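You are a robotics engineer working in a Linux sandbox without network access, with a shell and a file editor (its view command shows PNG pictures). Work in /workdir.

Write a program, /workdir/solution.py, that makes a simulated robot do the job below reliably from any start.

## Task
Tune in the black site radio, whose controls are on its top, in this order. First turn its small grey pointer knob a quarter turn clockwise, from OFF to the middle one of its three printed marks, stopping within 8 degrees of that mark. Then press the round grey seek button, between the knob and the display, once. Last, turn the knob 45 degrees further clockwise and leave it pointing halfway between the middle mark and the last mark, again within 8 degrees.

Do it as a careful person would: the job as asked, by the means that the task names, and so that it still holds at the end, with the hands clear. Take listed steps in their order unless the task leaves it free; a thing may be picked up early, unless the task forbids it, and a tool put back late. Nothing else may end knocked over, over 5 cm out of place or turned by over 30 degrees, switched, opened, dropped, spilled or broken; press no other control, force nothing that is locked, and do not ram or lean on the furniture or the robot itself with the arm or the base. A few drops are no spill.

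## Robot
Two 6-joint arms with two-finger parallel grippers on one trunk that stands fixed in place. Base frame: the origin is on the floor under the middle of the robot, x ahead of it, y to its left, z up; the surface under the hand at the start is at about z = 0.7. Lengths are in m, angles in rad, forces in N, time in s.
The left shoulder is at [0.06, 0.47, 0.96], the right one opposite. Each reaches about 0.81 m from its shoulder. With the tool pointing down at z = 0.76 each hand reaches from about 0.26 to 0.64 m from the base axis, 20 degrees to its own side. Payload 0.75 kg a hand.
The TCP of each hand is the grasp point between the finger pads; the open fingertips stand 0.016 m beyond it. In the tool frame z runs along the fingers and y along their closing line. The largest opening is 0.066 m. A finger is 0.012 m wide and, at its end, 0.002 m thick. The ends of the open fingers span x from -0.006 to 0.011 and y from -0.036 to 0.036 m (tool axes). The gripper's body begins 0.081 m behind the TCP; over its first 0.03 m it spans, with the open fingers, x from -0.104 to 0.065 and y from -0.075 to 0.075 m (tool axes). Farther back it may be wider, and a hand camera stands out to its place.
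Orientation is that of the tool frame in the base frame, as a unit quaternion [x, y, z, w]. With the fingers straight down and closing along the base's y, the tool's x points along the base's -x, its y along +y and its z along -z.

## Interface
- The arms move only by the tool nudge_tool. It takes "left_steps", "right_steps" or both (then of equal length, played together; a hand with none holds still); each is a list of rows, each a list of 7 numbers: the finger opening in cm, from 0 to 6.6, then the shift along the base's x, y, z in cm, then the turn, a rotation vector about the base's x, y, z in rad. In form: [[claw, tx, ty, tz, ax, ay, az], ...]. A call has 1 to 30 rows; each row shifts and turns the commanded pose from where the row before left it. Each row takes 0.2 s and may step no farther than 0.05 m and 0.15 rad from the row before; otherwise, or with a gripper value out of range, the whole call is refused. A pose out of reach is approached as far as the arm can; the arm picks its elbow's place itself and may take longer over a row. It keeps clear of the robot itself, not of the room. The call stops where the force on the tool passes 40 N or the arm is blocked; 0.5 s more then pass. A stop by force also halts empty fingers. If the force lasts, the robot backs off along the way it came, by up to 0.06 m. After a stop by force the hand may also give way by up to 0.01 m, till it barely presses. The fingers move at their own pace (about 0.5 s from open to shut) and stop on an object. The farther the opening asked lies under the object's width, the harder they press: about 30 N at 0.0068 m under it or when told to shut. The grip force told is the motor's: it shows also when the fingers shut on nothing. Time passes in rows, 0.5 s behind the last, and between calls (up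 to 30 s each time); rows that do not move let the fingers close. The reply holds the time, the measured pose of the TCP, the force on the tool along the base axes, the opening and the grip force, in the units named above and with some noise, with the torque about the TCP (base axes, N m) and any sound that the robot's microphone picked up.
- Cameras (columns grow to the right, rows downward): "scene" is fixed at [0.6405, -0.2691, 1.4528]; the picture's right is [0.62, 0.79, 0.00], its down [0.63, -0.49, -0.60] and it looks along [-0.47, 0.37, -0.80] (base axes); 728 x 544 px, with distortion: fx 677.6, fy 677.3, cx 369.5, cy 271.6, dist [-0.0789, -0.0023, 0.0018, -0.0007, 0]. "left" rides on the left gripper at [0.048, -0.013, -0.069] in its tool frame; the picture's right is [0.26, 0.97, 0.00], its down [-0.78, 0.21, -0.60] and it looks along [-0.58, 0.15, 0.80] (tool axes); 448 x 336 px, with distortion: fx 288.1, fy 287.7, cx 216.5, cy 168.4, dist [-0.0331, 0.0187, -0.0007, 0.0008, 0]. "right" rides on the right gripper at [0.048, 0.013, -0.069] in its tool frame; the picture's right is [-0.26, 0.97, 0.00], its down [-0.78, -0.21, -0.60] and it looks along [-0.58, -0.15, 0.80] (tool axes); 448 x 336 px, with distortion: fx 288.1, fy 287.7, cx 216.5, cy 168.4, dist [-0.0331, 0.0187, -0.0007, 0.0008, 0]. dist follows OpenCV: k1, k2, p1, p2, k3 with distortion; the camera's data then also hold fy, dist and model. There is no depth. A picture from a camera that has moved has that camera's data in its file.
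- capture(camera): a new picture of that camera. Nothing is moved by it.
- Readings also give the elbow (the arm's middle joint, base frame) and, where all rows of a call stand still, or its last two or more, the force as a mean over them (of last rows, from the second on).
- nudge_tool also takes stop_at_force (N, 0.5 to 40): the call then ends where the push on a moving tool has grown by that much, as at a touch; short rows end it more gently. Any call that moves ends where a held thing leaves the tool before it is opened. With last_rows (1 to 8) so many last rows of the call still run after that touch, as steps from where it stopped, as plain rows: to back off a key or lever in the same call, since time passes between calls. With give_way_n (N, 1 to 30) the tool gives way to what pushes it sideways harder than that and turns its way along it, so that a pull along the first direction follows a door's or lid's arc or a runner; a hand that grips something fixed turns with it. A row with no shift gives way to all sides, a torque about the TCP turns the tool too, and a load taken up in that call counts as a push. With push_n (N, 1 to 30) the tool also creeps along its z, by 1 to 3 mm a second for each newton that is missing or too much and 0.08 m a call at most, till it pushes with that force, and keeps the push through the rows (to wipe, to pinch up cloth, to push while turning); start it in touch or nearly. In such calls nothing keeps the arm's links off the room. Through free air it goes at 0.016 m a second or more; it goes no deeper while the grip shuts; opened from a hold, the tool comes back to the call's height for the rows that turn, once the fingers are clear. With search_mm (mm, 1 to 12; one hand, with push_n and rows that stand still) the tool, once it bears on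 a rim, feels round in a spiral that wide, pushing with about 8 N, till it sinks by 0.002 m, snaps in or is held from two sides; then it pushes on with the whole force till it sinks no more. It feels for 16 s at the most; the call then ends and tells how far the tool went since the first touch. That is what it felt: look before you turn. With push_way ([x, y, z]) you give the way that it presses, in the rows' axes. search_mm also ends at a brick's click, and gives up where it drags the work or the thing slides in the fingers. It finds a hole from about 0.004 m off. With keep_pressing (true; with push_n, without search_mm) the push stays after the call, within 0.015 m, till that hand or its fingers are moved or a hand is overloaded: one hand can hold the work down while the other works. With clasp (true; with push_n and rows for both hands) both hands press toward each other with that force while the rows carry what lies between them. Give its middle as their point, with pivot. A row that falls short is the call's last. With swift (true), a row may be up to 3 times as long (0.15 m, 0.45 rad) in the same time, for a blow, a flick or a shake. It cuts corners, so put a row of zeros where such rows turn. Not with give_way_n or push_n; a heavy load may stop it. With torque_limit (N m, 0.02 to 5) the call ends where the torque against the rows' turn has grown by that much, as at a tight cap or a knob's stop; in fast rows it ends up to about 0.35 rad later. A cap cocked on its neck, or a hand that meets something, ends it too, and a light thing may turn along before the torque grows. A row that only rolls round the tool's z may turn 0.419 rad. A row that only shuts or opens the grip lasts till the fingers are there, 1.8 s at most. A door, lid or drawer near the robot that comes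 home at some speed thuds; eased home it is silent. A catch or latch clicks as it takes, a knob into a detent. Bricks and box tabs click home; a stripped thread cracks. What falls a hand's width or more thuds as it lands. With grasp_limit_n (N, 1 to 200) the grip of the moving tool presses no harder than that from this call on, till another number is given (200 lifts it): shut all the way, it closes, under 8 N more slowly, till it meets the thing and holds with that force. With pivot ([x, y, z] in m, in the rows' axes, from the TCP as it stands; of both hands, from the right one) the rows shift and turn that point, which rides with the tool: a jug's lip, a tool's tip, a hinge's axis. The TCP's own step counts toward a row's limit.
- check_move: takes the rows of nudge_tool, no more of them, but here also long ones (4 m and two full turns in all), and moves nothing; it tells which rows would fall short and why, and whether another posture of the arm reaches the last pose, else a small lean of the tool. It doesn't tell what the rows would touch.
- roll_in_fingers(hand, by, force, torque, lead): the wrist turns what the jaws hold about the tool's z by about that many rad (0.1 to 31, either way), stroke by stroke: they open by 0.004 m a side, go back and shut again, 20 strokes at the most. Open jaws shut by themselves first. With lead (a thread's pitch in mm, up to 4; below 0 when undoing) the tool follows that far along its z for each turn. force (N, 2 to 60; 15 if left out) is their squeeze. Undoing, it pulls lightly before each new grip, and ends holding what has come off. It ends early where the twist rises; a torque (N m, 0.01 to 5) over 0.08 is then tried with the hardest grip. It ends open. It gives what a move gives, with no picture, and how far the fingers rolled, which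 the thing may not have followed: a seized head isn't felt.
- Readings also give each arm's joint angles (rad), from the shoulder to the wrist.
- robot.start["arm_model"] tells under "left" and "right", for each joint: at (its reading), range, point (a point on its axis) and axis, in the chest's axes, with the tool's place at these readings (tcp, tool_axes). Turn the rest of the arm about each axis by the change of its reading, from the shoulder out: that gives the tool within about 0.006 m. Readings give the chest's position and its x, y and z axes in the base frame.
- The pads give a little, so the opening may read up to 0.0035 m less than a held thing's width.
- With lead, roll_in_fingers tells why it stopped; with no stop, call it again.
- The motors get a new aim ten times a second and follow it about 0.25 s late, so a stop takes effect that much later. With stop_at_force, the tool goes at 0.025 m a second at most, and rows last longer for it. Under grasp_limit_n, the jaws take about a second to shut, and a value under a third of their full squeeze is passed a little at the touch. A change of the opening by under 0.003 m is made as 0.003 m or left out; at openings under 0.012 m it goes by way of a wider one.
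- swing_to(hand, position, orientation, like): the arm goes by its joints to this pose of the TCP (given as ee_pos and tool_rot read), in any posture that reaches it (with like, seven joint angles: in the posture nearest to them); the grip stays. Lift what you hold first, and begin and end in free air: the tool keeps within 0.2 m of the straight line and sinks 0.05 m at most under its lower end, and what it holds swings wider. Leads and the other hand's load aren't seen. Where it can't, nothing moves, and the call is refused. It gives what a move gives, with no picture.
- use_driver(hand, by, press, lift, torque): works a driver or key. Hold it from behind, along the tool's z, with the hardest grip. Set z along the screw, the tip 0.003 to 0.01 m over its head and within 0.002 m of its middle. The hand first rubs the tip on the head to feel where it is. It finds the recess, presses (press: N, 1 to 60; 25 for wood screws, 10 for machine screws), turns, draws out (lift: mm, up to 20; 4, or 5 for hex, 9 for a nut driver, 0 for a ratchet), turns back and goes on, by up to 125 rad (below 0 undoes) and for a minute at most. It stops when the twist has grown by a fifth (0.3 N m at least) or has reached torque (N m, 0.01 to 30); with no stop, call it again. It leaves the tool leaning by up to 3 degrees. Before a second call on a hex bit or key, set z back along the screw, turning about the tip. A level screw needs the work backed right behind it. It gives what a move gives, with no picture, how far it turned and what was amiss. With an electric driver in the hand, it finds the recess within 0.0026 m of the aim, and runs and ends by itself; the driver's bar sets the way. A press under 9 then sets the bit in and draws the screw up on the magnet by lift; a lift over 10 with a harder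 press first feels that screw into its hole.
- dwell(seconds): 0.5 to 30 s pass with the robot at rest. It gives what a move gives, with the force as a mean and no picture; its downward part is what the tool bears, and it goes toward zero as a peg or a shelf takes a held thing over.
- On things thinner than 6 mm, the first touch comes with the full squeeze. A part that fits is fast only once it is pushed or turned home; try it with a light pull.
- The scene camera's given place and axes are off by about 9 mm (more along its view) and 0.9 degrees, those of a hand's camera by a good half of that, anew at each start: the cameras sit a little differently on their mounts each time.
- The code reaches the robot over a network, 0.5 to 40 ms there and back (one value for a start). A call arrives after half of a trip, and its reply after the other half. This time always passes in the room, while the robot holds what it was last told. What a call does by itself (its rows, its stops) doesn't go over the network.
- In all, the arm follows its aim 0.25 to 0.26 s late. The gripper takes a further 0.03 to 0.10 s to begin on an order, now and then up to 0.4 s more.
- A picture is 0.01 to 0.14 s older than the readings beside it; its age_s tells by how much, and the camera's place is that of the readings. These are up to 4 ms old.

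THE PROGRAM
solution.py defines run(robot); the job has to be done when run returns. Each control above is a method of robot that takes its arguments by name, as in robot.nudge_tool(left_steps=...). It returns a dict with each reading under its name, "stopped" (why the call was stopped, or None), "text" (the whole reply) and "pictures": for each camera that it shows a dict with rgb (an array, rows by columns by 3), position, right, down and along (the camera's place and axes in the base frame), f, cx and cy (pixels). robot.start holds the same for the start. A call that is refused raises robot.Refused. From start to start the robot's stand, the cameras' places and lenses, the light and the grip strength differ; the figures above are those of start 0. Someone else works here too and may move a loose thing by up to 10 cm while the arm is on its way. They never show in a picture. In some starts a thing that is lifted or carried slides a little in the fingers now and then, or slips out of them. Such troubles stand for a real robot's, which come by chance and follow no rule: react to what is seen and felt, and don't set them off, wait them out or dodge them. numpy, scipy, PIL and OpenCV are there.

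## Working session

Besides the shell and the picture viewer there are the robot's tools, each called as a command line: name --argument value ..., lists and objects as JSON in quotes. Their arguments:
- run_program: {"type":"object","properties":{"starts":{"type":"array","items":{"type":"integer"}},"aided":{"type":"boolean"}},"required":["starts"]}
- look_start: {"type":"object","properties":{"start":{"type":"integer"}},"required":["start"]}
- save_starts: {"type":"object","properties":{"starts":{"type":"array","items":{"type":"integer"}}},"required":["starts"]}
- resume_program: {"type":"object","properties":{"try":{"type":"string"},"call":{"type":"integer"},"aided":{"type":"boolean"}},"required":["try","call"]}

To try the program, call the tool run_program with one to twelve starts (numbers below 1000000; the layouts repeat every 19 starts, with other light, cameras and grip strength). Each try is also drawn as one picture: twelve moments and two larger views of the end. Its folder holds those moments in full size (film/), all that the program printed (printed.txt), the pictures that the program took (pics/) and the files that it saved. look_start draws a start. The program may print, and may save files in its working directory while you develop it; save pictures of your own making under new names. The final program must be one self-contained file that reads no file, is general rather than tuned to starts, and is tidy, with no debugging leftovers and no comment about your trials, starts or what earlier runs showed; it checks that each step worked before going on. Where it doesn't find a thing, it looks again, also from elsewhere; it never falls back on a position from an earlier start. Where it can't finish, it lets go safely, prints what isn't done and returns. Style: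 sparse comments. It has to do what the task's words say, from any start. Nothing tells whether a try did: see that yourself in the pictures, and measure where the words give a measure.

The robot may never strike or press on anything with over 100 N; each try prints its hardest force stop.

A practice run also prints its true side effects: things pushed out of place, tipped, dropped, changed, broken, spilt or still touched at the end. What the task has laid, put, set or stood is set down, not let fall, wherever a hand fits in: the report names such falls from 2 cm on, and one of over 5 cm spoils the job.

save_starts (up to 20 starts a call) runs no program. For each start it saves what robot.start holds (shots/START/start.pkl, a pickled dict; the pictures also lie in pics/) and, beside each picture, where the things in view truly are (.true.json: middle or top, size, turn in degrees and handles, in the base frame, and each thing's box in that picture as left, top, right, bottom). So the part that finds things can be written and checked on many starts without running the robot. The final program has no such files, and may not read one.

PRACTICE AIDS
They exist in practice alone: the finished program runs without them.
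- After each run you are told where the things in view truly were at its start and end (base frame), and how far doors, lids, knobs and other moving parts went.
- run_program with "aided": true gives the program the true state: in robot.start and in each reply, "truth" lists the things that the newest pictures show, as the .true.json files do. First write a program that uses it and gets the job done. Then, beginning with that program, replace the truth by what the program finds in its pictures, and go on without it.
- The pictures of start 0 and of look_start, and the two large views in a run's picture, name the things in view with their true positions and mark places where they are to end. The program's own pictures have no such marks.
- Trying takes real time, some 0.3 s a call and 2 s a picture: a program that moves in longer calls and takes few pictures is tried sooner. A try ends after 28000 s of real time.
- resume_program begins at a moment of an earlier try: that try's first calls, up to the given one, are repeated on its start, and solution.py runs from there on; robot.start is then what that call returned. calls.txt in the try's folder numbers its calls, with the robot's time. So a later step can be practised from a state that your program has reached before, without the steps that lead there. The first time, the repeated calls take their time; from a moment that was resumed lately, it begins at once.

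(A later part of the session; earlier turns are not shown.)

View /tmp/knobs.png

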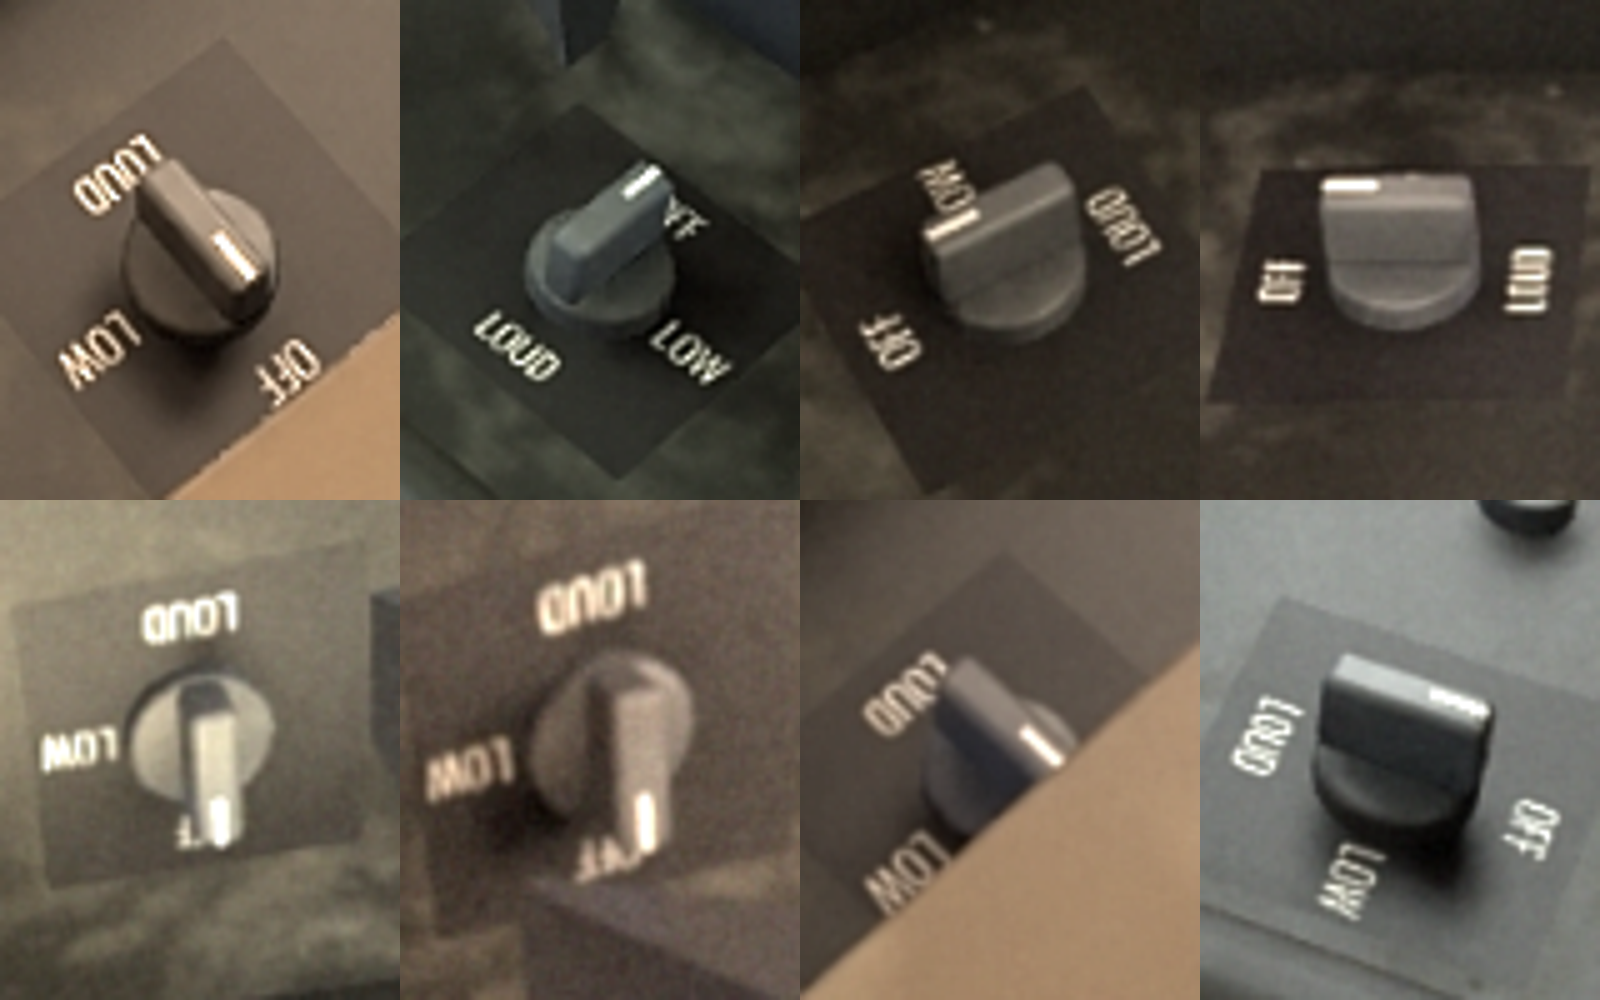

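View /tmp/scene1.png

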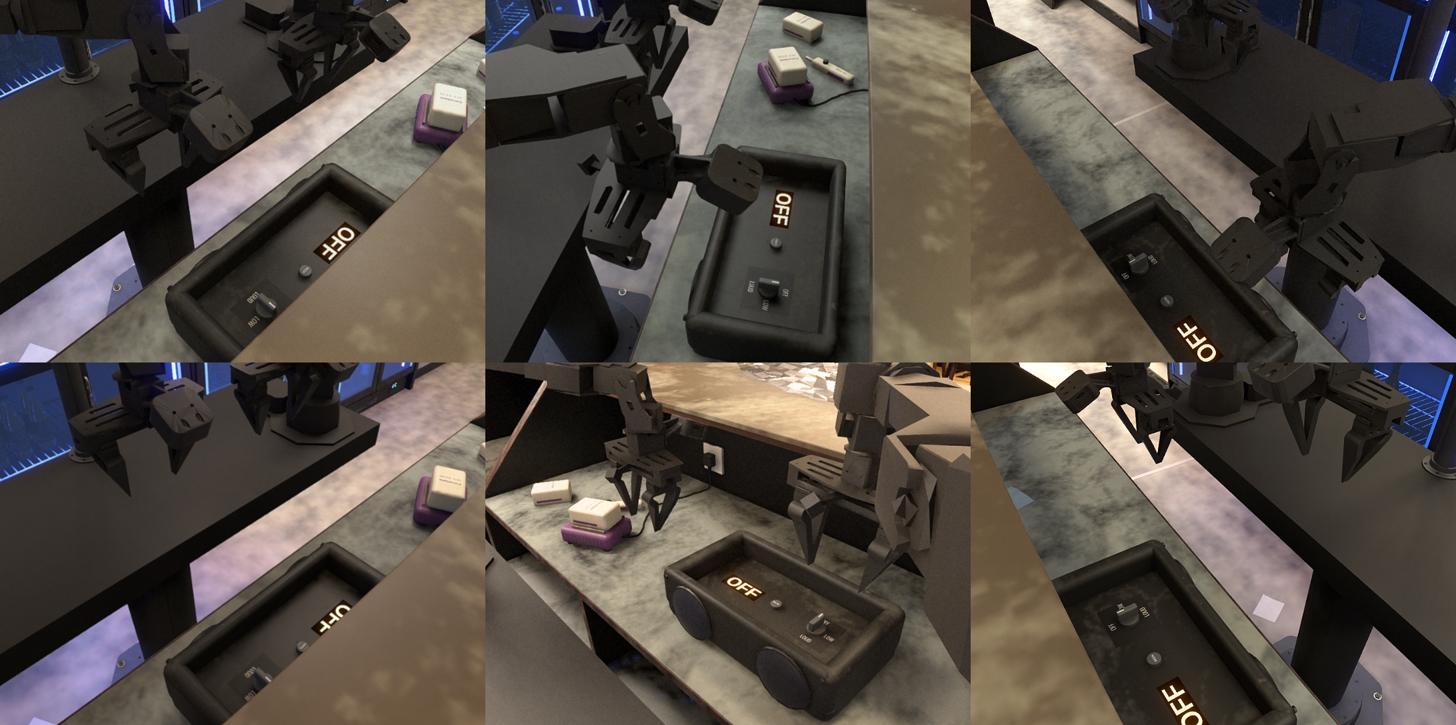

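View /tmp/scene2.png

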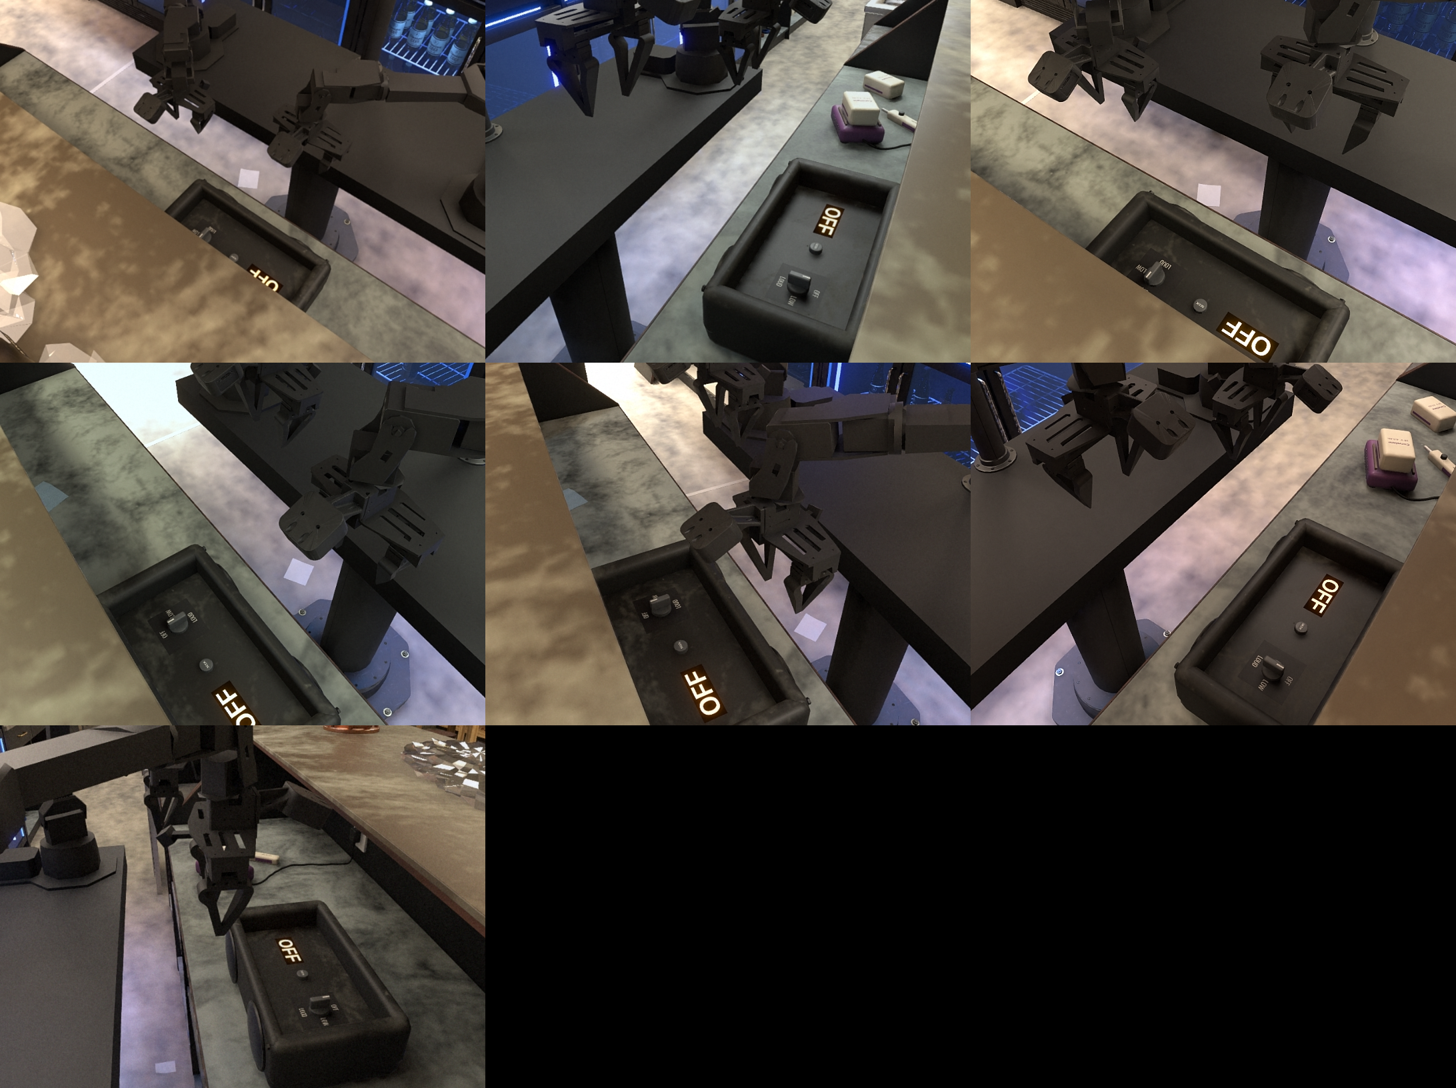

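```bash
mkdir -p /workdir/dev; cd /workdir; cat > dev/util.py <<'E'
import numpy as np, cv2, json, pickle
def cam_R(p): 
    R=np.array([p['right'],p['down'],p['along']],float).T
    u,_,v=np.linalg.svd(R); return u@v
def K(p): return np.array([[p['f'],0,p['cx']],[0,p.get('fy',p['f']),p['cy']],[0,0,1.]])
def ray(p,uv):
    n=cv2.undistortPoints(np.array(uv,float).reshape(-1,1,2),K(p),np.array(p['dist'],float)).reshape(-1,2)
    d=np.c_[n,np.ones(len(n))]@cam_R(p).T
    return d/np.linalg.norm(d,axis=1,keepdims=True)
def proj(p,X):
    Xc=(np.array(X,float).reshape(-1,3)-p['position'])@cam_R(p)
    return cv2.projectPoints(Xc,np.zeros(3),np.zeros(3),K(p),np.array(p['dist'],float))[0].reshape(-1,2)
def load(s): 
    d=pickle.load(open(f'/workdir/shots/{s}/start.pkl','rb')); return d
def truth(s):
    o={}
    for c in ['scene','left','right']:
        for t in json.load(open(f'/workdir/shots/{s}/pics/000_{c}.true.json'))['things']: o[t['name']]=t
    return o
E
python3 -c "
import sys; sys.path.insert(0,'dev')
from util import *
obs={0:[(335,543),(727,232)],1:[(1455-728,247),(1050-728,60)],2:[(0,15),(1750-1456,540)],3:[(0,925-544),(205,620-544)],4:[(1455-728,610-544),(1015-728,1085-544)],5:[(0,570-544),(1740-1456,1085-544)],7:[((868-485)*1.5,0),((873-485)*1.5,540)],10:[((630-485)*1.5,(403-363)*1.5),((810-485)*1.5,(455-363)*1.5)]}
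A=[];b=[]
for s,pts in obs.items():
    d=load(s);p=d['pictures']['scene'] if 'pictures' in d else d['scene']
    r=ray(p,pts); rx=truth(s)['site radio']['centre'][0]
    for q in r:
        n=np.array([q[2],-q[0]]);n/=np.linalg.norm(n)
        A.append(n);b.append(n@[p['position'][0]-rx,p['position'][2]])
A=np.array(A);b=np.array(b)
x=np.linalg.lstsq(A,b,rcond=None)[0];print(x,(A@x-b).round(3))
print(list(d.keys()))
"
```

```text
[0.09887623 1.03744231] [-0.007 -0.004  0.005 -0.003  0.001 -0.001 -0.011 -0.014 -0.001 -0.005
  0.012  0.019 -0.003  0.001  0.007  0.012]
['stopped', 'text', 'time', 'left_ee_pos', 'left_tool_rot', 'left_force', 'left_torque', 'left_width', 'left_finger_force', 'left_joint angles', 'left_elbow', 'right_ee_pos', 'right_tool_rot', 'right_force', 'right_torque', 'right_width', 'right_finger_force', 'right_joint angles', 'right_elbow', 'chest position', 'chest axes', 'pictures', 'arm_model']
```

```bash
cd /workdir; python3 -c "
import sys; sys.path.insert(0,'dev')
from util import *
d=load(3);p=d['pictures']['scene']
for uv in [(172,186),(207,215),(245,132),(190,150),(445,200),(462,200),(412,290),(380,365)]:
    r=ray(p,uv)[0]; t=(d['left_ee_pos'][1]-p['position'][1])/r[1]
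    print(uv,(p['position']+t*r-d['left_ee_pos']).round(3))
"
cat > solution.py <<'E'
import pickle
import numpy as np
from scipy.spatial.transform import Rotation as Rot
R0=np.diag([-1.,1,-1])
SH={'left':np.array([.06,.47]),'right':np.array([.06,-.47])}
LOG=[]
def orient(hand,p,yaw,lean):
    u=np.array(p[:2])-SH[hand];u/=np.linalg.norm(u)
    return Rot.from_rotvec(np.radians(lean)*np.array([u[1],-u[0],0]))*Rot.from_euler('z',yaw,degrees=True)*Rot.from_matrix(R0)
def run(robot):
    st=robot.start
    T={t['name']:t for t in st['truth']}
    k=np.array(T['radio volume knob']['centre']);b=np.array(T['radio seek button']['centre'])
    cmd={h:[np.array(st[h+'_ee_pos']),Rot.from_quat(st[h+'_tool_rot'])] for h in SH}
    def go(h,p,yaw,lean,w,tag='',step=.03,**kw):
        p=np.array(p,float);R=orient(h,p,yaw,lean)
        dp=p-cmd[h][0];rv=(R*cmd[h][1].inv()).as_rotvec()
        n=max(1,int(np.ceil(max(np.linalg.norm(dp)/step,np.linalg.norm(rv)/.14))))
        rows=[[w*100,*(dp*100/n),*(rv/n)]]*n
        rows=[[float(x) for x in r] for r in rows]
        r=robot.nudge_tool(**{h+'_steps':rows},**kw)
        cmd[h]=[p,R]
        e=(Rot.from_quat(r[h+'_tool_rot'])*R.inv()).as_rotvec()
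        print(tag,h,'t',r['time'],'err',((np.array(r[h+'_ee_pos'])-p)*1000).round(1),np.degrees(e).round(1),'F',r[h+'_force'],'T',r[h+'_torque'],'w',r[h+'_width'],r['stopped'],r[h+'_joint angles'],list(r['pictures']))
        LOG.append((tag,r));return r
    r=go('left',[.32,.28,1.0],0,0,.066,'park')
    print(r['text'])
    go('right',[.36,-.14,.95],0,0,.066,'a')
    go('right',[.36,-.14,.95],90,0,.066,'b')
    go('right',[.36,-.14,.95],179,0,.066,'c')
    go('right',k+[0,0,.14],180,10,.066,'d')
    go('right',k+[0,0,.08],180,10,.066,'e')
    go('right',k+[0,0,.05],180,10,.066,'f')
    go('right',k+[0,0,.05],180,10,.03,'g')
    go('right',k+[0,0,.05],180,10,.0,'h')
    go('right',k+[0,0,.05],180,10,.0,'h2')
    go('right',k+[0,0,.05],180,10,.066,'i')
    go('right',k+[0,0,.06],135,10,.066,'j')
    go('right',k+[0,0,.06],90,10,.066,'k')
    go('right',k+[0,.03,.10],90,15,.066,'l')
    go('right',k+[0,-.04,.10],90,10,.066,'m')
    go('right',[.36,-.2,.95],90,0,.066,'n')
    go('left',[.38,.15,.95],-90,0,.066,'o')
    go('left',b+[0,0,.10],-90,15,.066,'p')
    go('left',b+[0,0,.05],-90,15,.066,'q')
    go('left',b+[0,0,.05],-90,15,.0,'r')
    go('left',b+[0,0,.05],-90,15,.0,'r2')
    pickle.dump(LOG,open('log.pkl','wb'))
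E
```

```text
(172, 186) [0.108 0.    0.099]
(207, 215) [0.089 0.    0.078]
(245, 132) [0.059 0.    0.134]
(190, 150) [0.094 0.    0.123]
(445, 200) [-0.065  0.     0.087]
(462, 200) [-0.076  0.     0.087]
(412, 290) [-0.046  0.     0.018]
(380, 365) [-0.024  0.    -0.05 ]
```

run_program --starts '[2]' --aided true

```text
start 2: the program ran to its end; ended at 32 s after 21 calls; force stops 0; side effects: none; picture: runs/002_start2/film.png
truly, at the start (base frame, m): radio volume knob middle [0.5, -0.04, 0.782], turned to 0.0 degrees (shut 0.0, open 180.0); radio seek button middle [0.5, 0.05, 0.775], slid to -0.0 (shut 0.0, open 0.004); site radio middle [0.5, 0.05, 0.759], turned -90.0 degrees
truly, at the end (base frame, m): radio volume knob middle [0.5, -0.04, 0.782], turned to 0.3 degrees (shut 0.0, open 180.0); radio seek button middle [0.5, 0.05, 0.775], slid to -0.0 (shut 0.0, open 0.004); site radio middle [0.5, 0.05, 0.759], turned -90.0 degrees
truly, parts that move: radio volume knob turns from 0 (shut) to 180 (open) degrees: 0 at the start, 0 to 0.3 on the way, 0.3 at the end; radio seek button slides from 0 (shut) to 4 (open) mm: -0 at the start, -0 to -0 on the way, -0 at the end
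21, -0.03] w 0.066 None [0.778, 1.038, 0.0, 0.611, -0.002, 1.41, -2.365] []
f right t 12.5 err [ -8.9  -5.9 -14.3] [-3.1  3.  -0. ] F [17.9, 18.6, -1.7] T [-0.22, 0.18, -0.03] w 0.066 None [0.778, 1.038, 0.0, 0.682, -0.002, 1.323, -2.365] []
g right t 13.8 err [ -9.2  -6.4 -15.4] [-3.2  3.1 -0. ] F [18.0, 19.1, -1.1] T [-0.3, 0.22, -0.05] w 0.03 None [0.777, 1.037, 0.0, 0.688, -0.002, 1.321, -2.365] []
h right t 14.8 err [ -9.7  -7.  -20.2] [-3.2  3.3 -0. ] F [22.4, 23.5, -4.0] T [-0.36, 0.21, -0.03] w 0.0 None [0.777, 1.037, 0.0, 0.703, -0.002, 1.306, -2.365] []
h2 right t 15.5 err [ -9.7  -7.  -20.1] [-3.2  3.3 -0. ] F [22.0, 21.7, -3.2] T [-0.33, 0.17, 0.01] w 0.0 None [0.777, 1.037, 0.0, 0.703, -0.002, 1.306, -2.365] []
i right t 16.6 err [ -9.7  -7.4 -19.2] [-3.2  3.3 -0. ] F [17.7, 18.1, -3.8] T [-0.31, 0.15, -0.02] w 0.0657 None [0.777, 1.035, 0.0, 0.703, -0.002, 1.307, -2.367] []
j right t 18.4 err [ -9.8  -7.6 -23.5] [-2.5  3.6  0.8] F [25.4, 25.9, -3.7] T [-0.38, 0.18, 0.05] w 0.0657 None [0.771, 1.025, 0.0, 0.705, 0.014, 1.314, -1.6] []
k right t 20.2 err [-10.4  -7.9 -22.5] [-1.5  3.4  0.8] F [24.5, 23.4, -4.6] T [-0.34, 0.25, 0.07] w 0.0657 None [0.768, 1.002, 0.0, 0.747, 0.026, 1.279, -0.82] []
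l right t 21.1 err [ -6.1  -8.1 -16. ] [-0.9  2.9  0.5] F [-7.7, -8.2, -6.1] T [0.16, -0.3, 0.02] w 0.0657 None [0.798, 0.997, 0.0, 0.613, 0.03, 1.319, -0.784] []
m right t 22.3 err [ -9.2  -4.5 -19.9] [-0.9  3.5  0.1] F [22.2, 19.4, -2.6] T [-0.29, 0.22, 0.01] w 0.0657 None [0.719, 0.824, 0.0, 0.948, 0.031, 1.251, -0.86] []
n right t 24.2 err [-3.3 -0.2 -4.6] [0.  2.4 0. ] F [12.6, 10.2, -1.6] T [0.3, -0.25, 0.0] w 0.0657 None [0.724, 0.218, 0.0, 1.676, 0.03, 1.281, -0.857] []
o left t 27.2 err [-2.1  3.5  2.8] [-0.2  1.6  0.6] F [-12.2, 13.4, -4.2] T [-0.39, -0.24, 0.06] w 0.066 None [0.773, 0.354, 0.0, 1.445, 0.023, 1.36, -0.792] []
p left t 29.0 err [-5.2  3.6 -0.5] [ 0.5  2.1 -0.2] F [-18.1, 17.0, 0.1] T [0.25, 0.17, 0.0] w 0.066 None [0.757, 0.827, 0.0, 0.913, 0.023, 1.175, -0.822] []
q left t 29.9 err [-1.   0.9  4.6] [-0.4  1.4 -0.2] F [5.2, -4.2, 5.4] T [0.35, 0.22, -0.05] w 0.066 None [0.756, 0.881, 0.0, 0.967, 0.026, 1.047, -0.827] []
r left t 31.0 err [-1.8  0.5  2.3] [-0.4  1.6 -0.4] F [-4.4, 2.5, 2.1] T [-0.19, -0.11, 0.07] w 0.0 None [0.754, 0.885, 0.0, 0.967, 0.03, 1.045, -0.831] []
r2 left t 31.8 err [-1.8  0.6  2.1] [-0.4  1.7 -0.2] F [-3.9, 2.8, 3.2] T [-0.2, -0.13, 0.06] w 0.0 None [0.754, 0.885, 0.0, 0.967, 0.03, 1.045, -0.831] []
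```

```bash
cd /workdir; ls -R runs/002_start2 | head -40; head -30 runs/002_start2/printed.txt; cat runs/002_start2/calls.txt | cut -c1-200 | head -5
```

```text
runs/002_start2:
calls.txt
film
film.png
log.pkl
pics
printed.txt
solution.py

runs/002_start2/film:
00_0s.png
01_6s.png
02_6s.png
03_12s.png
04_12s.png
05_18s.png
06_18s.png
07_24s.png
08_24s.png
09_30s.png
10_30s.png
11_32s.png

runs/002_start2/pics:
000_left.json
000_left.png
000_right.json
000_right.png
000_scene.json
000_scene.png
park left t 1.9 err [-0.1 -2.1 -0.1] [0.2 0.6 0.1] F [11.2, -8.5, 4.5] T [0.32, 0.27, 0.01] w 0.066 None [0.634, -0.089, 0.0, 1.876, 0.003, 1.365, 0.634] []
time: 1.9
left_ee_pos: [0.3199, 0.2779, 0.9999]
left_tool_rot: [-0.001, 1.0, 0.002, -0.005]
left_force: [11.2, -8.5, 4.5]
left_torque: [0.32, 0.27, 0.01]
left_width: 0.066
left_finger_force: 0.0
left_joint angles: [0.634, -0.089, 0.0, 1.876, 0.003, 1.365, 0.634]
left_elbow: [0.0858, 0.451, 1.264]
right_ee_pos: [0.395, -0.1369, 0.9759]
right_tool_rot: [-0.001, 1.0, -0.004, -0.003]
right_force: [2.2, 2.3, 0.5]
right_torque: [-0.04, 0.17, -0.02]
right_width: 0.066
right_finger_force: 0.0
right_joint angles: [0.784, 0.419, 0.0, 1.267, -0.002, 1.466, 0.78]
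right_elbow: [0.1849, -0.3461, 1.2097]
left joints allow a turn about the tool's z of: [3.665, -2.443]
chest position: [0.0, -0.0001, 0.9602]
chest axes: [[1.0, 0.0, 0.0], [0.0, 1.0, 0.0], [0.0, 0.0, 1.0]]
a right t 2.8 err [ 0.6 -0.6 -7.8] [-1.1  0.9  0. ] F [12.5, 13.1, -0.7] T [-0.18, 0.25, 0.02] w 0.066 None [0.833, 0.36, 0.0, 1.473, -0.002, 1.333, 0.833] []
b right t 5.7 err [-1.7 -1.4 -4.1] [-0.6  2.  -0.3] F [-4.7, -5.4, -6.0] T [0.2, -0.38, 0.02] w 0.066 None [0.826, 0.353, 0.0, 1.471, 0.019, 1.349, -0.745] []
c right t 8.8 err [-0.7 -2.2  4.2] [-1.7  1.6 -0.1] F [-7.5, -8.4, -2.4] T [0.02, -0.09, -0.05] w 0.066 None [0.831, 0.353, 0.0, 1.443, 0.0, 1.386, -2.292] []
d right t 10.6 err [-7.1 -3.  -0.7] [-2.3  2.2 -0. ] F [-9.1, -7.6, 0.5] T [0.21, -0.14, -0.04] w 0.066 None [0.778, 1.079, 0.0, 0.257, -0.002, 1.688, -2.363] []
e right t 11.8 err [ -9.4  -5.9 -23.8] [-3.8  3.7 -0. ] F [26.4, 26.6, -3.2] T [-0.22, 0.21, -0.03] w 0.066 None [0.778, 1.038, 0.0, 0.611, -0.002, 1.41, -2.365] []
f right t 12.5 err [ -8.9  -5.9 -14.3] [-3.1  3.  -0. ] F [17.9, 18.6, -1.7] T [-0.22, 0.18, -0.03] w 0.066 None [0.778, 1.038, 0.0, 0.682, -0.002, 1.323, -2.365] []
g right t 13.8 err [ -9.2  -6.4 -15.4] [-3.2  3.1 -0. ] F [18.0, 19.1, -1.1] T [-0.3, 0.22, -0.05] w 0.03 None [0.777, 1.037, 0.0, 0.688, -0.002, 1.321, -2.365] []
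h right t 14.8 err [ -9.7  -7.  -20.2] [-3.2  3.3 -0. ] F [22.4, 23.5, -4.0] T [-0.36, 0.21, -0.03] w 0.0 None [0.777, 1.037, 0.0, 0.703, -0.002, 1.306, -2.365] []
h2 right t 15.5 err [ -9.7  -7.  -20.1] [-3.2  3.3 -0. ] F [22.0, 21.7, -3.2] T [-0.33, 0.17, 0.01] w 0.0 None [0.777, 1.037, 0.0, 0.703, -0.002, 1.306, -2.365] []
1 1.9 s nudge_tool
2 2.8 s nudge_tool
3 5.7 s nudge_tool
4 8.8 s nudge_tool
5 10.6 s nudge_tool
```

View /workdir/runs/002_start2/film.png

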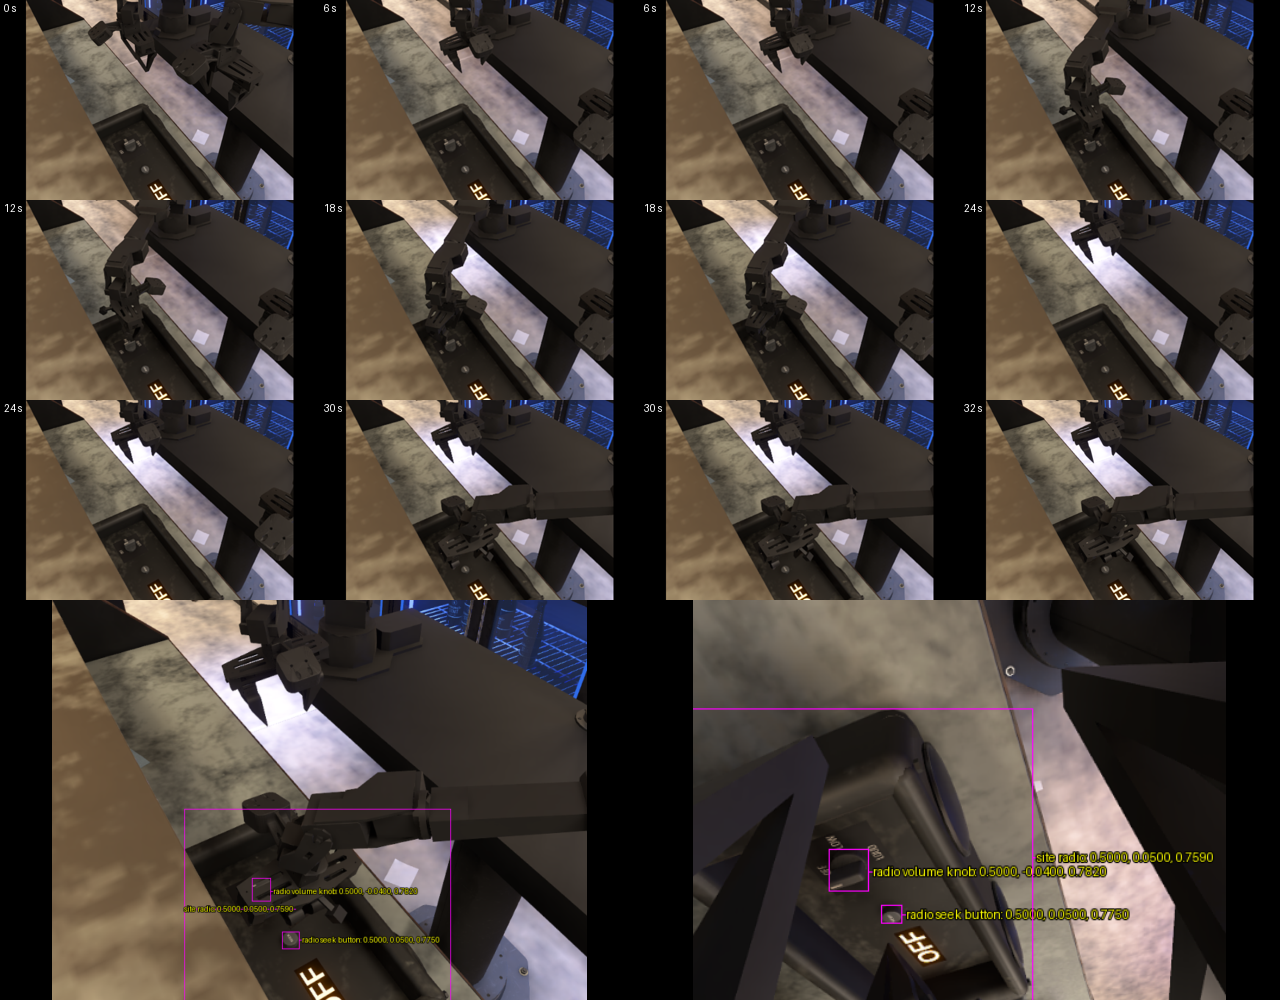

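```bash
cd /workdir; cat > solution.py <<'E'
import pickle
import numpy as np
from scipy.spatial.transform import Rotation as Rot
R0=np.diag([-1.,1,-1])
SH={'left':np.array([.06,.47]),'right':np.array([.06,-.47])}
LOG=[]
def orient(hand,p,yaw,lean):
    u=np.array(p[:2])-SH[hand];u/=np.linalg.norm(u)
    return Rot.from_rotvec(np.radians(lean)*np.array([u[1],-u[0],0]))*Rot.from_euler('z',yaw,degrees=True)*Rot.from_matrix(R0)
def run(robot):
    st=robot.start
    T={t['name']:t for t in st['truth']}
    k=np.array(T['radio volume knob']['centre']);b=np.array(T['radio seek button']['centre'])
    S={'r':st}
    def pose(h): return np.array(S['r'][h+'_ee_pos']),Rot.from_quat(S['r'][h+'_tool_rot'])
    def raw(h,rows,tag,**kw):
        p0,Ra=pose(h)
        r=robot.nudge_tool(**{h+'_steps':[[float(x) for x in q] for q in rows]},**kw);S['r']=r
        p,R=pose(h);s=np.sum(rows,0)
        print(tag,h[0],r['time'],'cmd',(s[1:4]*10).round(1),np.degrees(s[4:]).round(1),'got',((p-p0)*1000).round(1),np.degrees((R*Ra.inv()).as_rotvec()).round(1),'F',r[h+'_force'],r['stopped'] or '')
        LOG.append((tag,r,rows))
    def go(h,p,yaw,lean,w,tag='',step=.03,**kw):
        p=np.array(p,float);R=orient(h,p,yaw,lean);p0,Ra=pose(h)
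        dp=p-p0;rv=(R*Ra.inv()).as_rotvec()
        n=max(1,int(np.ceil(max(np.linalg.norm(dp)/step,np.linalg.norm(rv)/.14))))
        raw(h,[[w*100,*(dp*100/n),*(rv/n)]]*n,tag,**kw)
    def cap(h,tag):
        r=robot.capture(camera=h);LOG.append((tag,r,None))
    go('left',[.32,.28,1.0],0,0,.066,'park')
    go('right',[.36,-.14,.95],0,0,.066,'a');cap('right','a')
    go('right',[.36,-.14,.95],90,0,.066,'b');cap('right','b')
    go('right',[.36,-.14,.95],179,0,.066,'c')
    go('right',k+[0,0,.14],180,12,.066,'d');cap('right','d')
    go('right',k+[0,0,.09],180,12,.066,'e');cap('right','e')
    for i in range(3): go('right',k+[0,0,.09],180,12,.066,'e')
    for i in range(3): raw('right',[[6.6,0,0,0,0,0,0]],'zero')
    for ax in (3,1,2):
        for s in (1,-1):
            for i in range(4):
                row=[6.6,0,0,0,0,0,0];row[ax]=.2*s
                raw('right',[row],'st')
    for s in (1,-1,1,-1):
        raw('right',[[6.6,0,0,.2*s,0,0,0]]*5+[[6.6,0,0,0,0,0,0]]*4,'long')
    for s in (1,-1,1,-1):
        raw('right',[[6.6,0,0,0,0,0,.03*s]],'rot')
    go('right',k+[0,0,.06],180,12,.066,'f');go('right',k+[0,0,.06],180,12,.066,'f');cap('right','f')
    raw('right',[[3,0,0,0,0,0,0]],'w');cap('right','g')
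    raw('right',[[1.2,0,0,0,0,0,0]],'w');cap('right','g2')
    raw('right',[[0,0,0,0,0,0,0]],'w');cap('right','h')
    raw('right',[[6.6,0,0,0,0,0,0]],'w')
    go('right',k+[0,0,.07],135,12,.066,'j');cap('right','j')
    go('right',k+[0,0,.07],90,12,.066,'k');cap('right','k')
    go('right',k+[0,-.02,.11],90,12,.066,'m');cap('right','m')
    go('right',[.36,-.2,.95],90,0,.066,'n')
    go('left',[.38,.15,.95],-90,0,.066,'o');cap('left','o')
    go('left',b+[0,0,.10],-90,15,.066,'p');cap('left','p')
    go('left',b+[0,0,.06],-90,15,.066,'q');cap('left','q')
    go('left',b+[0,0,.06],-90,15,.0,'r');cap('left','r')
    print(LOG[-1][1].keys(),LOG[-1][1]['text'])
    pickle.dump(LOG,open('log.pkl','wb'))
E
```

```text
(no output)
```

run_program --starts '[2]' --aided true

```text
start 2: the program ran to its end; ended at 65 s after 73 calls; force stops 0; side effects: none; picture: runs/003_start2/film.png
truly, at the start (base frame, m): radio volume knob middle [0.5, -0.04, 0.782], turned to 0.0 degrees (shut 0.0, open 180.0); radio seek button middle [0.5, 0.05, 0.775], slid to -0.0 (shut 0.0, open 0.004); site radio middle [0.5, 0.05, 0.759], turned -90.0 degrees
truly, at the end (base frame, m): radio volume knob middle [0.5, -0.04, 0.782], turned to 0.0 degrees (shut 0.0, open 180.0); radio seek button middle [0.5, 0.05, 0.775], slid to -0.0 (shut 0.0, open 0.004); site radio middle [0.5, 0.05, 0.759], turned -90.0 degrees
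truly, parts that move: radio volume knob turns from 0 (shut) to 180 (open) degrees: 0 at the start, 0 to 0 on the way, 0 at the end; radio seek button slides from 0 (shut) to 4 (open) mm: -0 at the start, -0 to -0 on the way, -0 at the end
 [18.0, 17.8, 1.1] 
st r 33.7 cmd [ 0. -2.  0.] [0. 0. 0.] got [-1.2 -2.4 -5.7] [-0.3  0.3 -0. ] F [19.5, 19.9, -2.0] 
long r 36.0 cmd [ 0.  0. 10.] [0. 0. 0.] got [ 0.  -0.9  7. ] [-0.1  0.1  0. ] F [-1.9, -0.6, -7.1] 
long r 38.4 cmd [  0.   0. -10.] [0. 0. 0.] got [ 0.9  0.3 -4.7] [ 0.2 -0.2 -0.1] F [16.8, 17.4, -1.4] 
long r 40.7 cmd [ 0.  0. 10.] [0. 0. 0.] got [-0.8 -1.   4. ] [-0.2  0.3  0.1] F [-0.5, 0.3, -6.9] 
long r 43.0 cmd [  0.   0. -10.] [0. 0. 0.] got [ 1.6  1.5 -1.4] [ 0.5 -0.6 -0. ] F [18.1, 18.0, 0.4] 
rot r 43.8 cmd [0. 0. 0.] [0.  0.  1.7] got [ 0.1 -0.1  0.1] [ 0.  -0.1  1.6] F [9.8, 11.2, -2.6] 
rot r 44.5 cmd [0. 0. 0.] [ 0.   0.  -1.7] got [ 0.3 -0.4  0.1] [-0.   0.1 -1.1] F [12.3, 12.0, -0.9] 
rot r 45.2 cmd [0. 0. 0.] [0.  0.  1.7] got [-0.4  0.4  0.1] [0.  0.  1.5] F [15.3, 15.4, -1.1] 
rot r 46.0 cmd [0. 0. 0.] [ 0.   0.  -1.7] got [ 0.3 -0.3  0.1] [ 0.1  0.1 -1.5] F [11.6, 12.3, -1.1] 
f r 46.7 cmd [  1.4   2.6 -13.6] [ 0.8 -1.2 -0. ] got [  2.    0.8 -14.3] [ 0.6 -1.  -0.5] F [18.7, 17.6, -1.8] 
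f r 47.4 cmd [-0.6  1.8  0.7] [ 0.2 -0.2  0.5] got [-1.4  1.3 -2.1] [-0.  -0.2  0.2] F [10.7, 10.3, -3.0] 
w r 48.8 cmd [0 0 0] [0. 0. 0.] got [-0.6  0.7 -0.1] [-0.   0.1  0.5] F [15.0, 14.5, -2.6] 
w r 49.8 cmd [0. 0. 0.] [0. 0. 0.] got [-0.1  0.1  0.2] [0.1 0.  0. ] F [17.7, 17.0, -2.3] 
w r 50.7 cmd [0 0 0] [0. 0. 0.] got [0.3 0.3 0.2] [ 0.1 -0.1  0. ] F [18.8, 19.6, -1.3] 
w r 51.9 cmd [0. 0. 0.] [0. 0. 0.] got [0.3 0.2 1.1] [ 0.1 -0.1  0. ] F [21.1, 19.2, -1.1] 
j r 53.6 cmd [ 0.9 -0.8 11.4] [  6.7   6.7 -44.2] got [ 2.3 -0.1 20.5] [  5.7   4.9 -44.6] F [-7.8, -8.3, -2.7] 
k r 55.4 cmd [-1.4 -0.7 -9.1] [  8.7   7.2 -43.6] got [-0.8  1.5 -2. ] [  8.1   5.8 -43.4] F [7.9, 7.8, 4.1] 
m r 56.3 cmd [ -0.6 -22.2  32.9] [ 0.8  0.9 -0.2] got [ -0.8 -21.2  12.7] [-0.5  1.9 -0.8] F [20.9, 20.6, -1.2] 
n r 58.5 cmd [-139.8 -141.    78.2] [-6.8  7.8  0.6] got [-136.2 -137.5   95.1] [-5.7  7.3  0.5] F [11.8, 11.5, -0.7] 
o l 61.4 cmd [  61.3 -129.7  -51.8] [  0.1  -0.5 -90.1] got [  60.4 -125.7  -50.1] [ -1.3   0.3 -89.5] F [-12.0, 12.1, -4.1] 
p l 63.2 cmd [ 120.9 -104.   -76.7] [ -9.9 -12.3  -0.5] got [ 117.1 -103.9  -80.5] [ -9.5 -11.7  -1. ] F [-17.8, 16.1, 0.7] 
q l 64.2 cmd [  3.8  -0.1 -36.2] [-0.5 -0.6  0.5] got [  7.6  -3.3 -30.9] [-0.9 -1.2  0. ] F [4.7, -4.6, 5.3] 
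r l 65.4 cmd [-3.8  3.2 -5.3] [0.4 0.7 0.5] got [ -4.7   4.7 -12.3] [0.5 0.7 0.3] F [9.2, -9.1, 3.2] 
dict_keys(['stopped', 'text', 'taken', 'truth', 'pictures']) taken
```

```bash
cd /workdir; d=$(ls -d runs/* | tail -1); head -62 $d/printed.txt; ls $d/pics | grep png
```

```text
park l 1.9 cmd [-16.6 170.3 -14. ] [-0.7 -0.6  0.1] got [-16.7 168.2 -14.1] [-0.5 -0.   0.2] F [11.2, -8.5, 4.5] 
a r 2.8 cmd [-35.   -3.1 -25.9] [ 0.5 -0.3 -0.1] got [-34.   -4.  -33.4] [-0.7  0.6 -0.2] F [12.6, 13.0, -0.8] 
b r 5.7 cmd [-1.   0.9  7.5] [ 1.6  0.2 90.1] got [-3.5  0.7 11.6] [ 4.3  2.5 90. ] F [-5.1, -5.1, -5.7] 
c r 8.8 cmd [ 2.5  0.2 -4.1] [ 2.3 -2.7 89.1] got [3.5 0.7 2.3] [ 4.1 -1.  88.7] F [0.2, 0.5, 0.6] 
d r 10.5 cmd [139.   99.5 -34.4] [  8.2 -11.    1.1] got [136.4 100.4 -35.4] [  8.3 -10.9   1.5] F [-20.0, -19.9, -4.8] 
e r 11.5 cmd [  2.6  -0.9 -49. ] [-0.1 -0.1 -0.5] got [  4.3   0.5 -43.3] [ 0.2 -0.6 -0.1] F [2.1, 2.3, 5.0] 
e r 12.3 cmd [-1.7 -1.4 -5.7] [-0.3  0.5 -0.3] got [-1.7 -2.  -8.4] [-0.4  0.6 -0.3] F [3.5, 4.0, 4.9] 
e r 13.0 cmd [0.  0.6 2.7] [ 0.1 -0.1  0. ] got [-0.4 -0.4 -0.5] [-0.1  0.1 -0. ] F [-16.6, -17.3, -0.5] 
e r 13.7 cmd [0.4 1.  3.2] [ 0.2 -0.2  0. ] got [-0.1  0.3 -0.7] [ 0.1  0.  -0.2] F [8.1, 9.3, 2.9] 
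zero r 14.5 cmd [0. 0. 0.] [0. 0. 0.] got [-0.1 -0.4 -0.9] [-0.1  0.  -0. ] F [8.9, 9.1, 3.4] 
zero r 15.2 cmd [0. 0. 0.] [0. 0. 0.] got [ 0.   0.  -0.1] [0.  0.1 0. ] F [8.6, 8.8, 2.9] 
zero r 15.9 cmd [0. 0. 0.] [0. 0. 0.] got [-0.1 -0.1 -0.2] [0. 0. 0.] F [8.5, 8.0, 2.2] 
st r 16.6 cmd [0. 0. 2.] [0. 0. 0.] got [ 0.2 -0.3  0. ] [0. 0. 0.] F [-1.2, 0.3, 0.0] 
st r 17.4 cmd [0. 0. 2.] [0. 0. 0.] got [-0.4 -0.2  1.3] [-0.1  0.1 -0. ] F [-14.4, -14.5, -3.8] 
st r 18.1 cmd [0. 0. 2.] [0. 0. 0.] got [-0.3 -0.4  0.4] [-0.1  0.1 -0. ] F [-14.6, -13.1, -4.0] 
st r 18.9 cmd [0. 0. 2.] [0. 0. 0.] got [-0.6 -0.6  0. ] [-0.2  0.2 -0. ] F [-11.1, -10.2, -4.4] 
st r 19.6 cmd [ 0.  0. -2.] [0. 0. 0.] got [0.1 0.  0.2] [0. 0. 0.] F [-2.9, -4.3, -1.9] 
st r 20.3 cmd [ 0.  0. -2.] [0. 0. 0.] got [0.4 0.4 0.1] [ 0.1 -0.2 -0. ] F [1.2, 1.9, 0.8] 
st r 21.1 cmd [ 0.  0. -2.] [0. 0. 0.] got [0.9 0.7 0.3] [ 0.2 -0.1  0. ] F [-1.3, -0.9, 2.3] 
st r 21.8 cmd [ 0.  0. -2.] [0. 0. 0.] got [0.4 0.5 0.2] [ 0.1 -0.2 -0. ] F [2.7, 3.8, 3.5] 
st r 22.5 cmd [2. 0. 0.] [0. 0. 0.] got [1.7 0.  2. ] [ 0.4 -0.2 -0.1] F [-20.2, -19.1, -1.6] 
st r 23.2 cmd [2. 0. 0.] [0. 0. 0.] got [2.2 0.3 1.4] [ 0.1  0.  -0.1] F [-21.1, -20.2, -1.3] 
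st r 24.0 cmd [2. 0. 0.] [0. 0. 0.] got [1.9 0.  0.5] [0. 0. 0.] F [-22.5, -20.8, -2.0] 
st r 24.7 cmd [2. 0. 0.] [0. 0. 0.] got [ 0.9  0.8 -0.5] [0. 0. 0.] F [-23.3, -20.8, -1.6] 
st r 25.4 cmd [-2.  0.  0.] [0. 0. 0.] got [ 0.3 -0.1 -0.9] [-0.1  0.  -0. ] F [6.7, 6.3, 4.8] 
st r 26.2 cmd [-2.  0.  0.] [0. 0. 0.] got [-2.1 -1.8 -6.6] [-0.5  0.5  0. ] F [11.2, 10.9, 2.1] 
st r 26.9 cmd [-2.  0.  0.] [0. 0. 0.] got [-2.4 -1.9 -8.3] [-0.6  0.6 -0. ] F [18.1, 16.9, 0.4] 
st r 27.6 cmd [-2.  0.  0.] [0. 0. 0.] got [-1.7 -0.4 -3.3] [-0.1  0.2  0. ] F [21.7, 19.8, -0.7] 
st r 28.4 cmd [0. 2. 0.] [0. 0. 0.] got [-1.3  1.  -0.1] [0. 0. 0.] F [-0.7, -1.0, -4.9] 
st r 29.1 cmd [0. 2. 0.] [0. 0. 0.] got [-0.1  2.8  3.8] [ 0.2 -0.3 -0. ] F [-8.6, -8.5, -4.9] 
st r 29.9 cmd [0. 2. 0.] [0. 0. 0.] got [0.4 2.3 5.3] [ 0.5 -0.2 -0.1] F [-12.6, -14.3, -4.0] 
st r 30.6 cmd [0. 2. 0.] [0. 0. 0.] got [1.4 3.1 8.1] [ 0.6 -0.6  0.1] F [-20.4, -20.8, -1.3] 
st r 31.3 cmd [ 0. -2.  0.] [0. 0. 0.] got [-0.5 -0.6 -1.9] [-0.2  0.1 -0. ] F [9.0, 8.2, 4.6] 
st r 32.0 cmd [ 0. -2.  0.] [0. 0. 0.] got [-2.  -1.8 -6.9] [-0.4  0.6 -0.1] F [13.4, 13.3, 1.9] 
st r 32.8 cmd [ 0. -2.  0.] [0. 0. 0.] got [-0.9 -2.3 -6. ] [-0.5  0.3  0.1] F [18.0, 17.8, 1.1] 
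st r 33.7 cmd [ 0. -2.  0.] [0. 0. 0.] got [-1.2 -2.4 -5.7] [-0.3  0.3 -0. ] F [19.5, 19.9, -2.0] 
long r 36.0 cmd [ 0.  0. 10.] [0. 0. 0.] got [ 0.  -0.9  7. ] [-0.1  0.1  0. ] F [-1.9, -0.6, -7.1] 
long r 38.4 cmd [  0.   0. -10.] [0. 0. 0.] got [ 0.9  0.3 -4.7] [ 0.2 -0.2 -0.1] F [16.8, 17.4, -1.4] 
long r 40.7 cmd [ 0.  0. 10.] [0. 0. 0.] got [-0.8 -1.   4. ] [-0.2  0.3  0.1] F [-0.5, 0.3, -6.9] 
long r 43.0 cmd [  0.   0. -10.] [0. 0. 0.] got [ 1.6  1.5 -1.4] [ 0.5 -0.6 -0. ] F [18.1, 18.0, 0.4] 
rot r 43.8 cmd [0. 0. 0.] [0.  0.  1.7] got [ 0.1 -0.1  0.1] [ 0.  -0.1  1.6] F [9.8, 11.2, -2.6] 
rot r 44.5 cmd [0. 0. 0.] [ 0.   0.  -1.7] got [ 0.3 -0.4  0.1] [-0.   0.1 -1.1] F [12.3, 12.0, -0.9] 
rot r 45.2 cmd [0. 0. 0.] [0.  0.  1.7] got [-0.4  0.4  0.1] [0.  0.  1.5] F [15.3, 15.4, -1.1] 
rot r 46.0 cmd [0. 0. 0.] [ 0.   0.  -1.7] got [ 0.3 -0.3  0.1] [ 0.1  0.1 -1.5] F [11.6, 12.3, -1.1] 
f r 46.7 cmd [  1.4   2.6 -13.6] [ 0.8 -1.2 -0. ] got [  2.    0.8 -14.3] [ 0.6 -1.  -0.5] F [18.7, 17.6, -1.8] 
f r 47.4 cmd [-0.6  1.8  0.7] [ 0.2 -0.2  0.5] got [-1.4  1.3 -2.1] [-0.  -0.2  0.2] F [10.7, 10.3, -3.0] 
w r 48.8 cmd [0 0 0] [0. 0. 0.] got [-0.6  0.7 -0.1] [-0.   0.1  0.5] F [15.0, 14.5, -2.6] 
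w r 49.8 cmd [0. 0. 0.] [0. 0. 0.] got [-0.1  0.1  0.2] [0.1 0.  0. ] F [17.7, 17.0, -2.3] 
w r 50.7 cmd [0 0 0] [0. 0. 0.] got [0.3 0.3 0.2] [ 0.1 -0.1  0. ] F [18.8, 19.6, -1.3] 
w r 51.9 cmd [0. 0. 0.] [0. 0. 0.] got [0.3 0.2 1.1] [ 0.1 -0.1  0. ] F [21.1, 19.2, -1.1] 
j r 53.6 cmd [ 0.9 -0.8 11.4] [  6.7   6.7 -44.2] got [ 2.3 -0.1 20.5] [  5.7   4.9 -44.6] F [-7.8, -8.3, -2.7] 
k r 55.4 cmd [-1.4 -0.7 -9.1] [  8.7   7.2 -43.6] got [-0.8  1.5 -2. ] [  8.1   5.8 -43.4] F [7.9, 7.8, 4.1] 
m r 56.3 cmd [ -0.6 -22.2  32.9] [ 0.8  0.9 -0.2] got [ -0.8 -21.2  12.7] [-0.5  1.9 -0.8] F [20.9, 20.6, -1.2] 
n r 58.5 cmd [-139.8 -141.    78.2] [-6.8  7.8  0.6] got [-136.2 -137.5   95.1] [-5.7  7.3  0.5] F [11.8, 11.5, -0.7] 
o l 61.4 cmd [  61.3 -129.7  -51.8] [  0.1  -0.5 -90.1] got [  60.4 -125.7  -50.1] [ -1.3   0.3 -89.5] F [-12.0, 12.1, -4.1] 
p l 63.2 cmd [ 120.9 -104.   -76.7] [ -9.9 -12.3  -0.5] got [ 117.1 -103.9  -80.5] [ -9.5 -11.7  -1. ] F [-17.8, 16.1, 0.7] 
q l 64.2 cmd [  3.8  -0.1 -36.2] [-0.5 -0.6  0.5] got [  7.6  -3.3 -30.9] [-0.9 -1.2  0. ] F [4.7, -4.6, 5.3] 
r l 65.4 cmd [-3.8  3.2 -5.3] [0.4 0.7 0.5] got [ -4.7   4.7 -12.3] [0.5 0.7 0.3] F [9.2, -9.1, 3.2] 
dict_keys(['stopped', 'text', 'taken', 'truth', 'pictures']) taken
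000_left.png
000_right.png
000_scene.png
003_right.png
006_right.png
009_right.png
012_right.png
059_right.png
062_right.png
064_right.png
066_right.png
069_right.png
072_right.png
074_right.png
078_left.png
080_left.png
082_left.png
084_left.png
```

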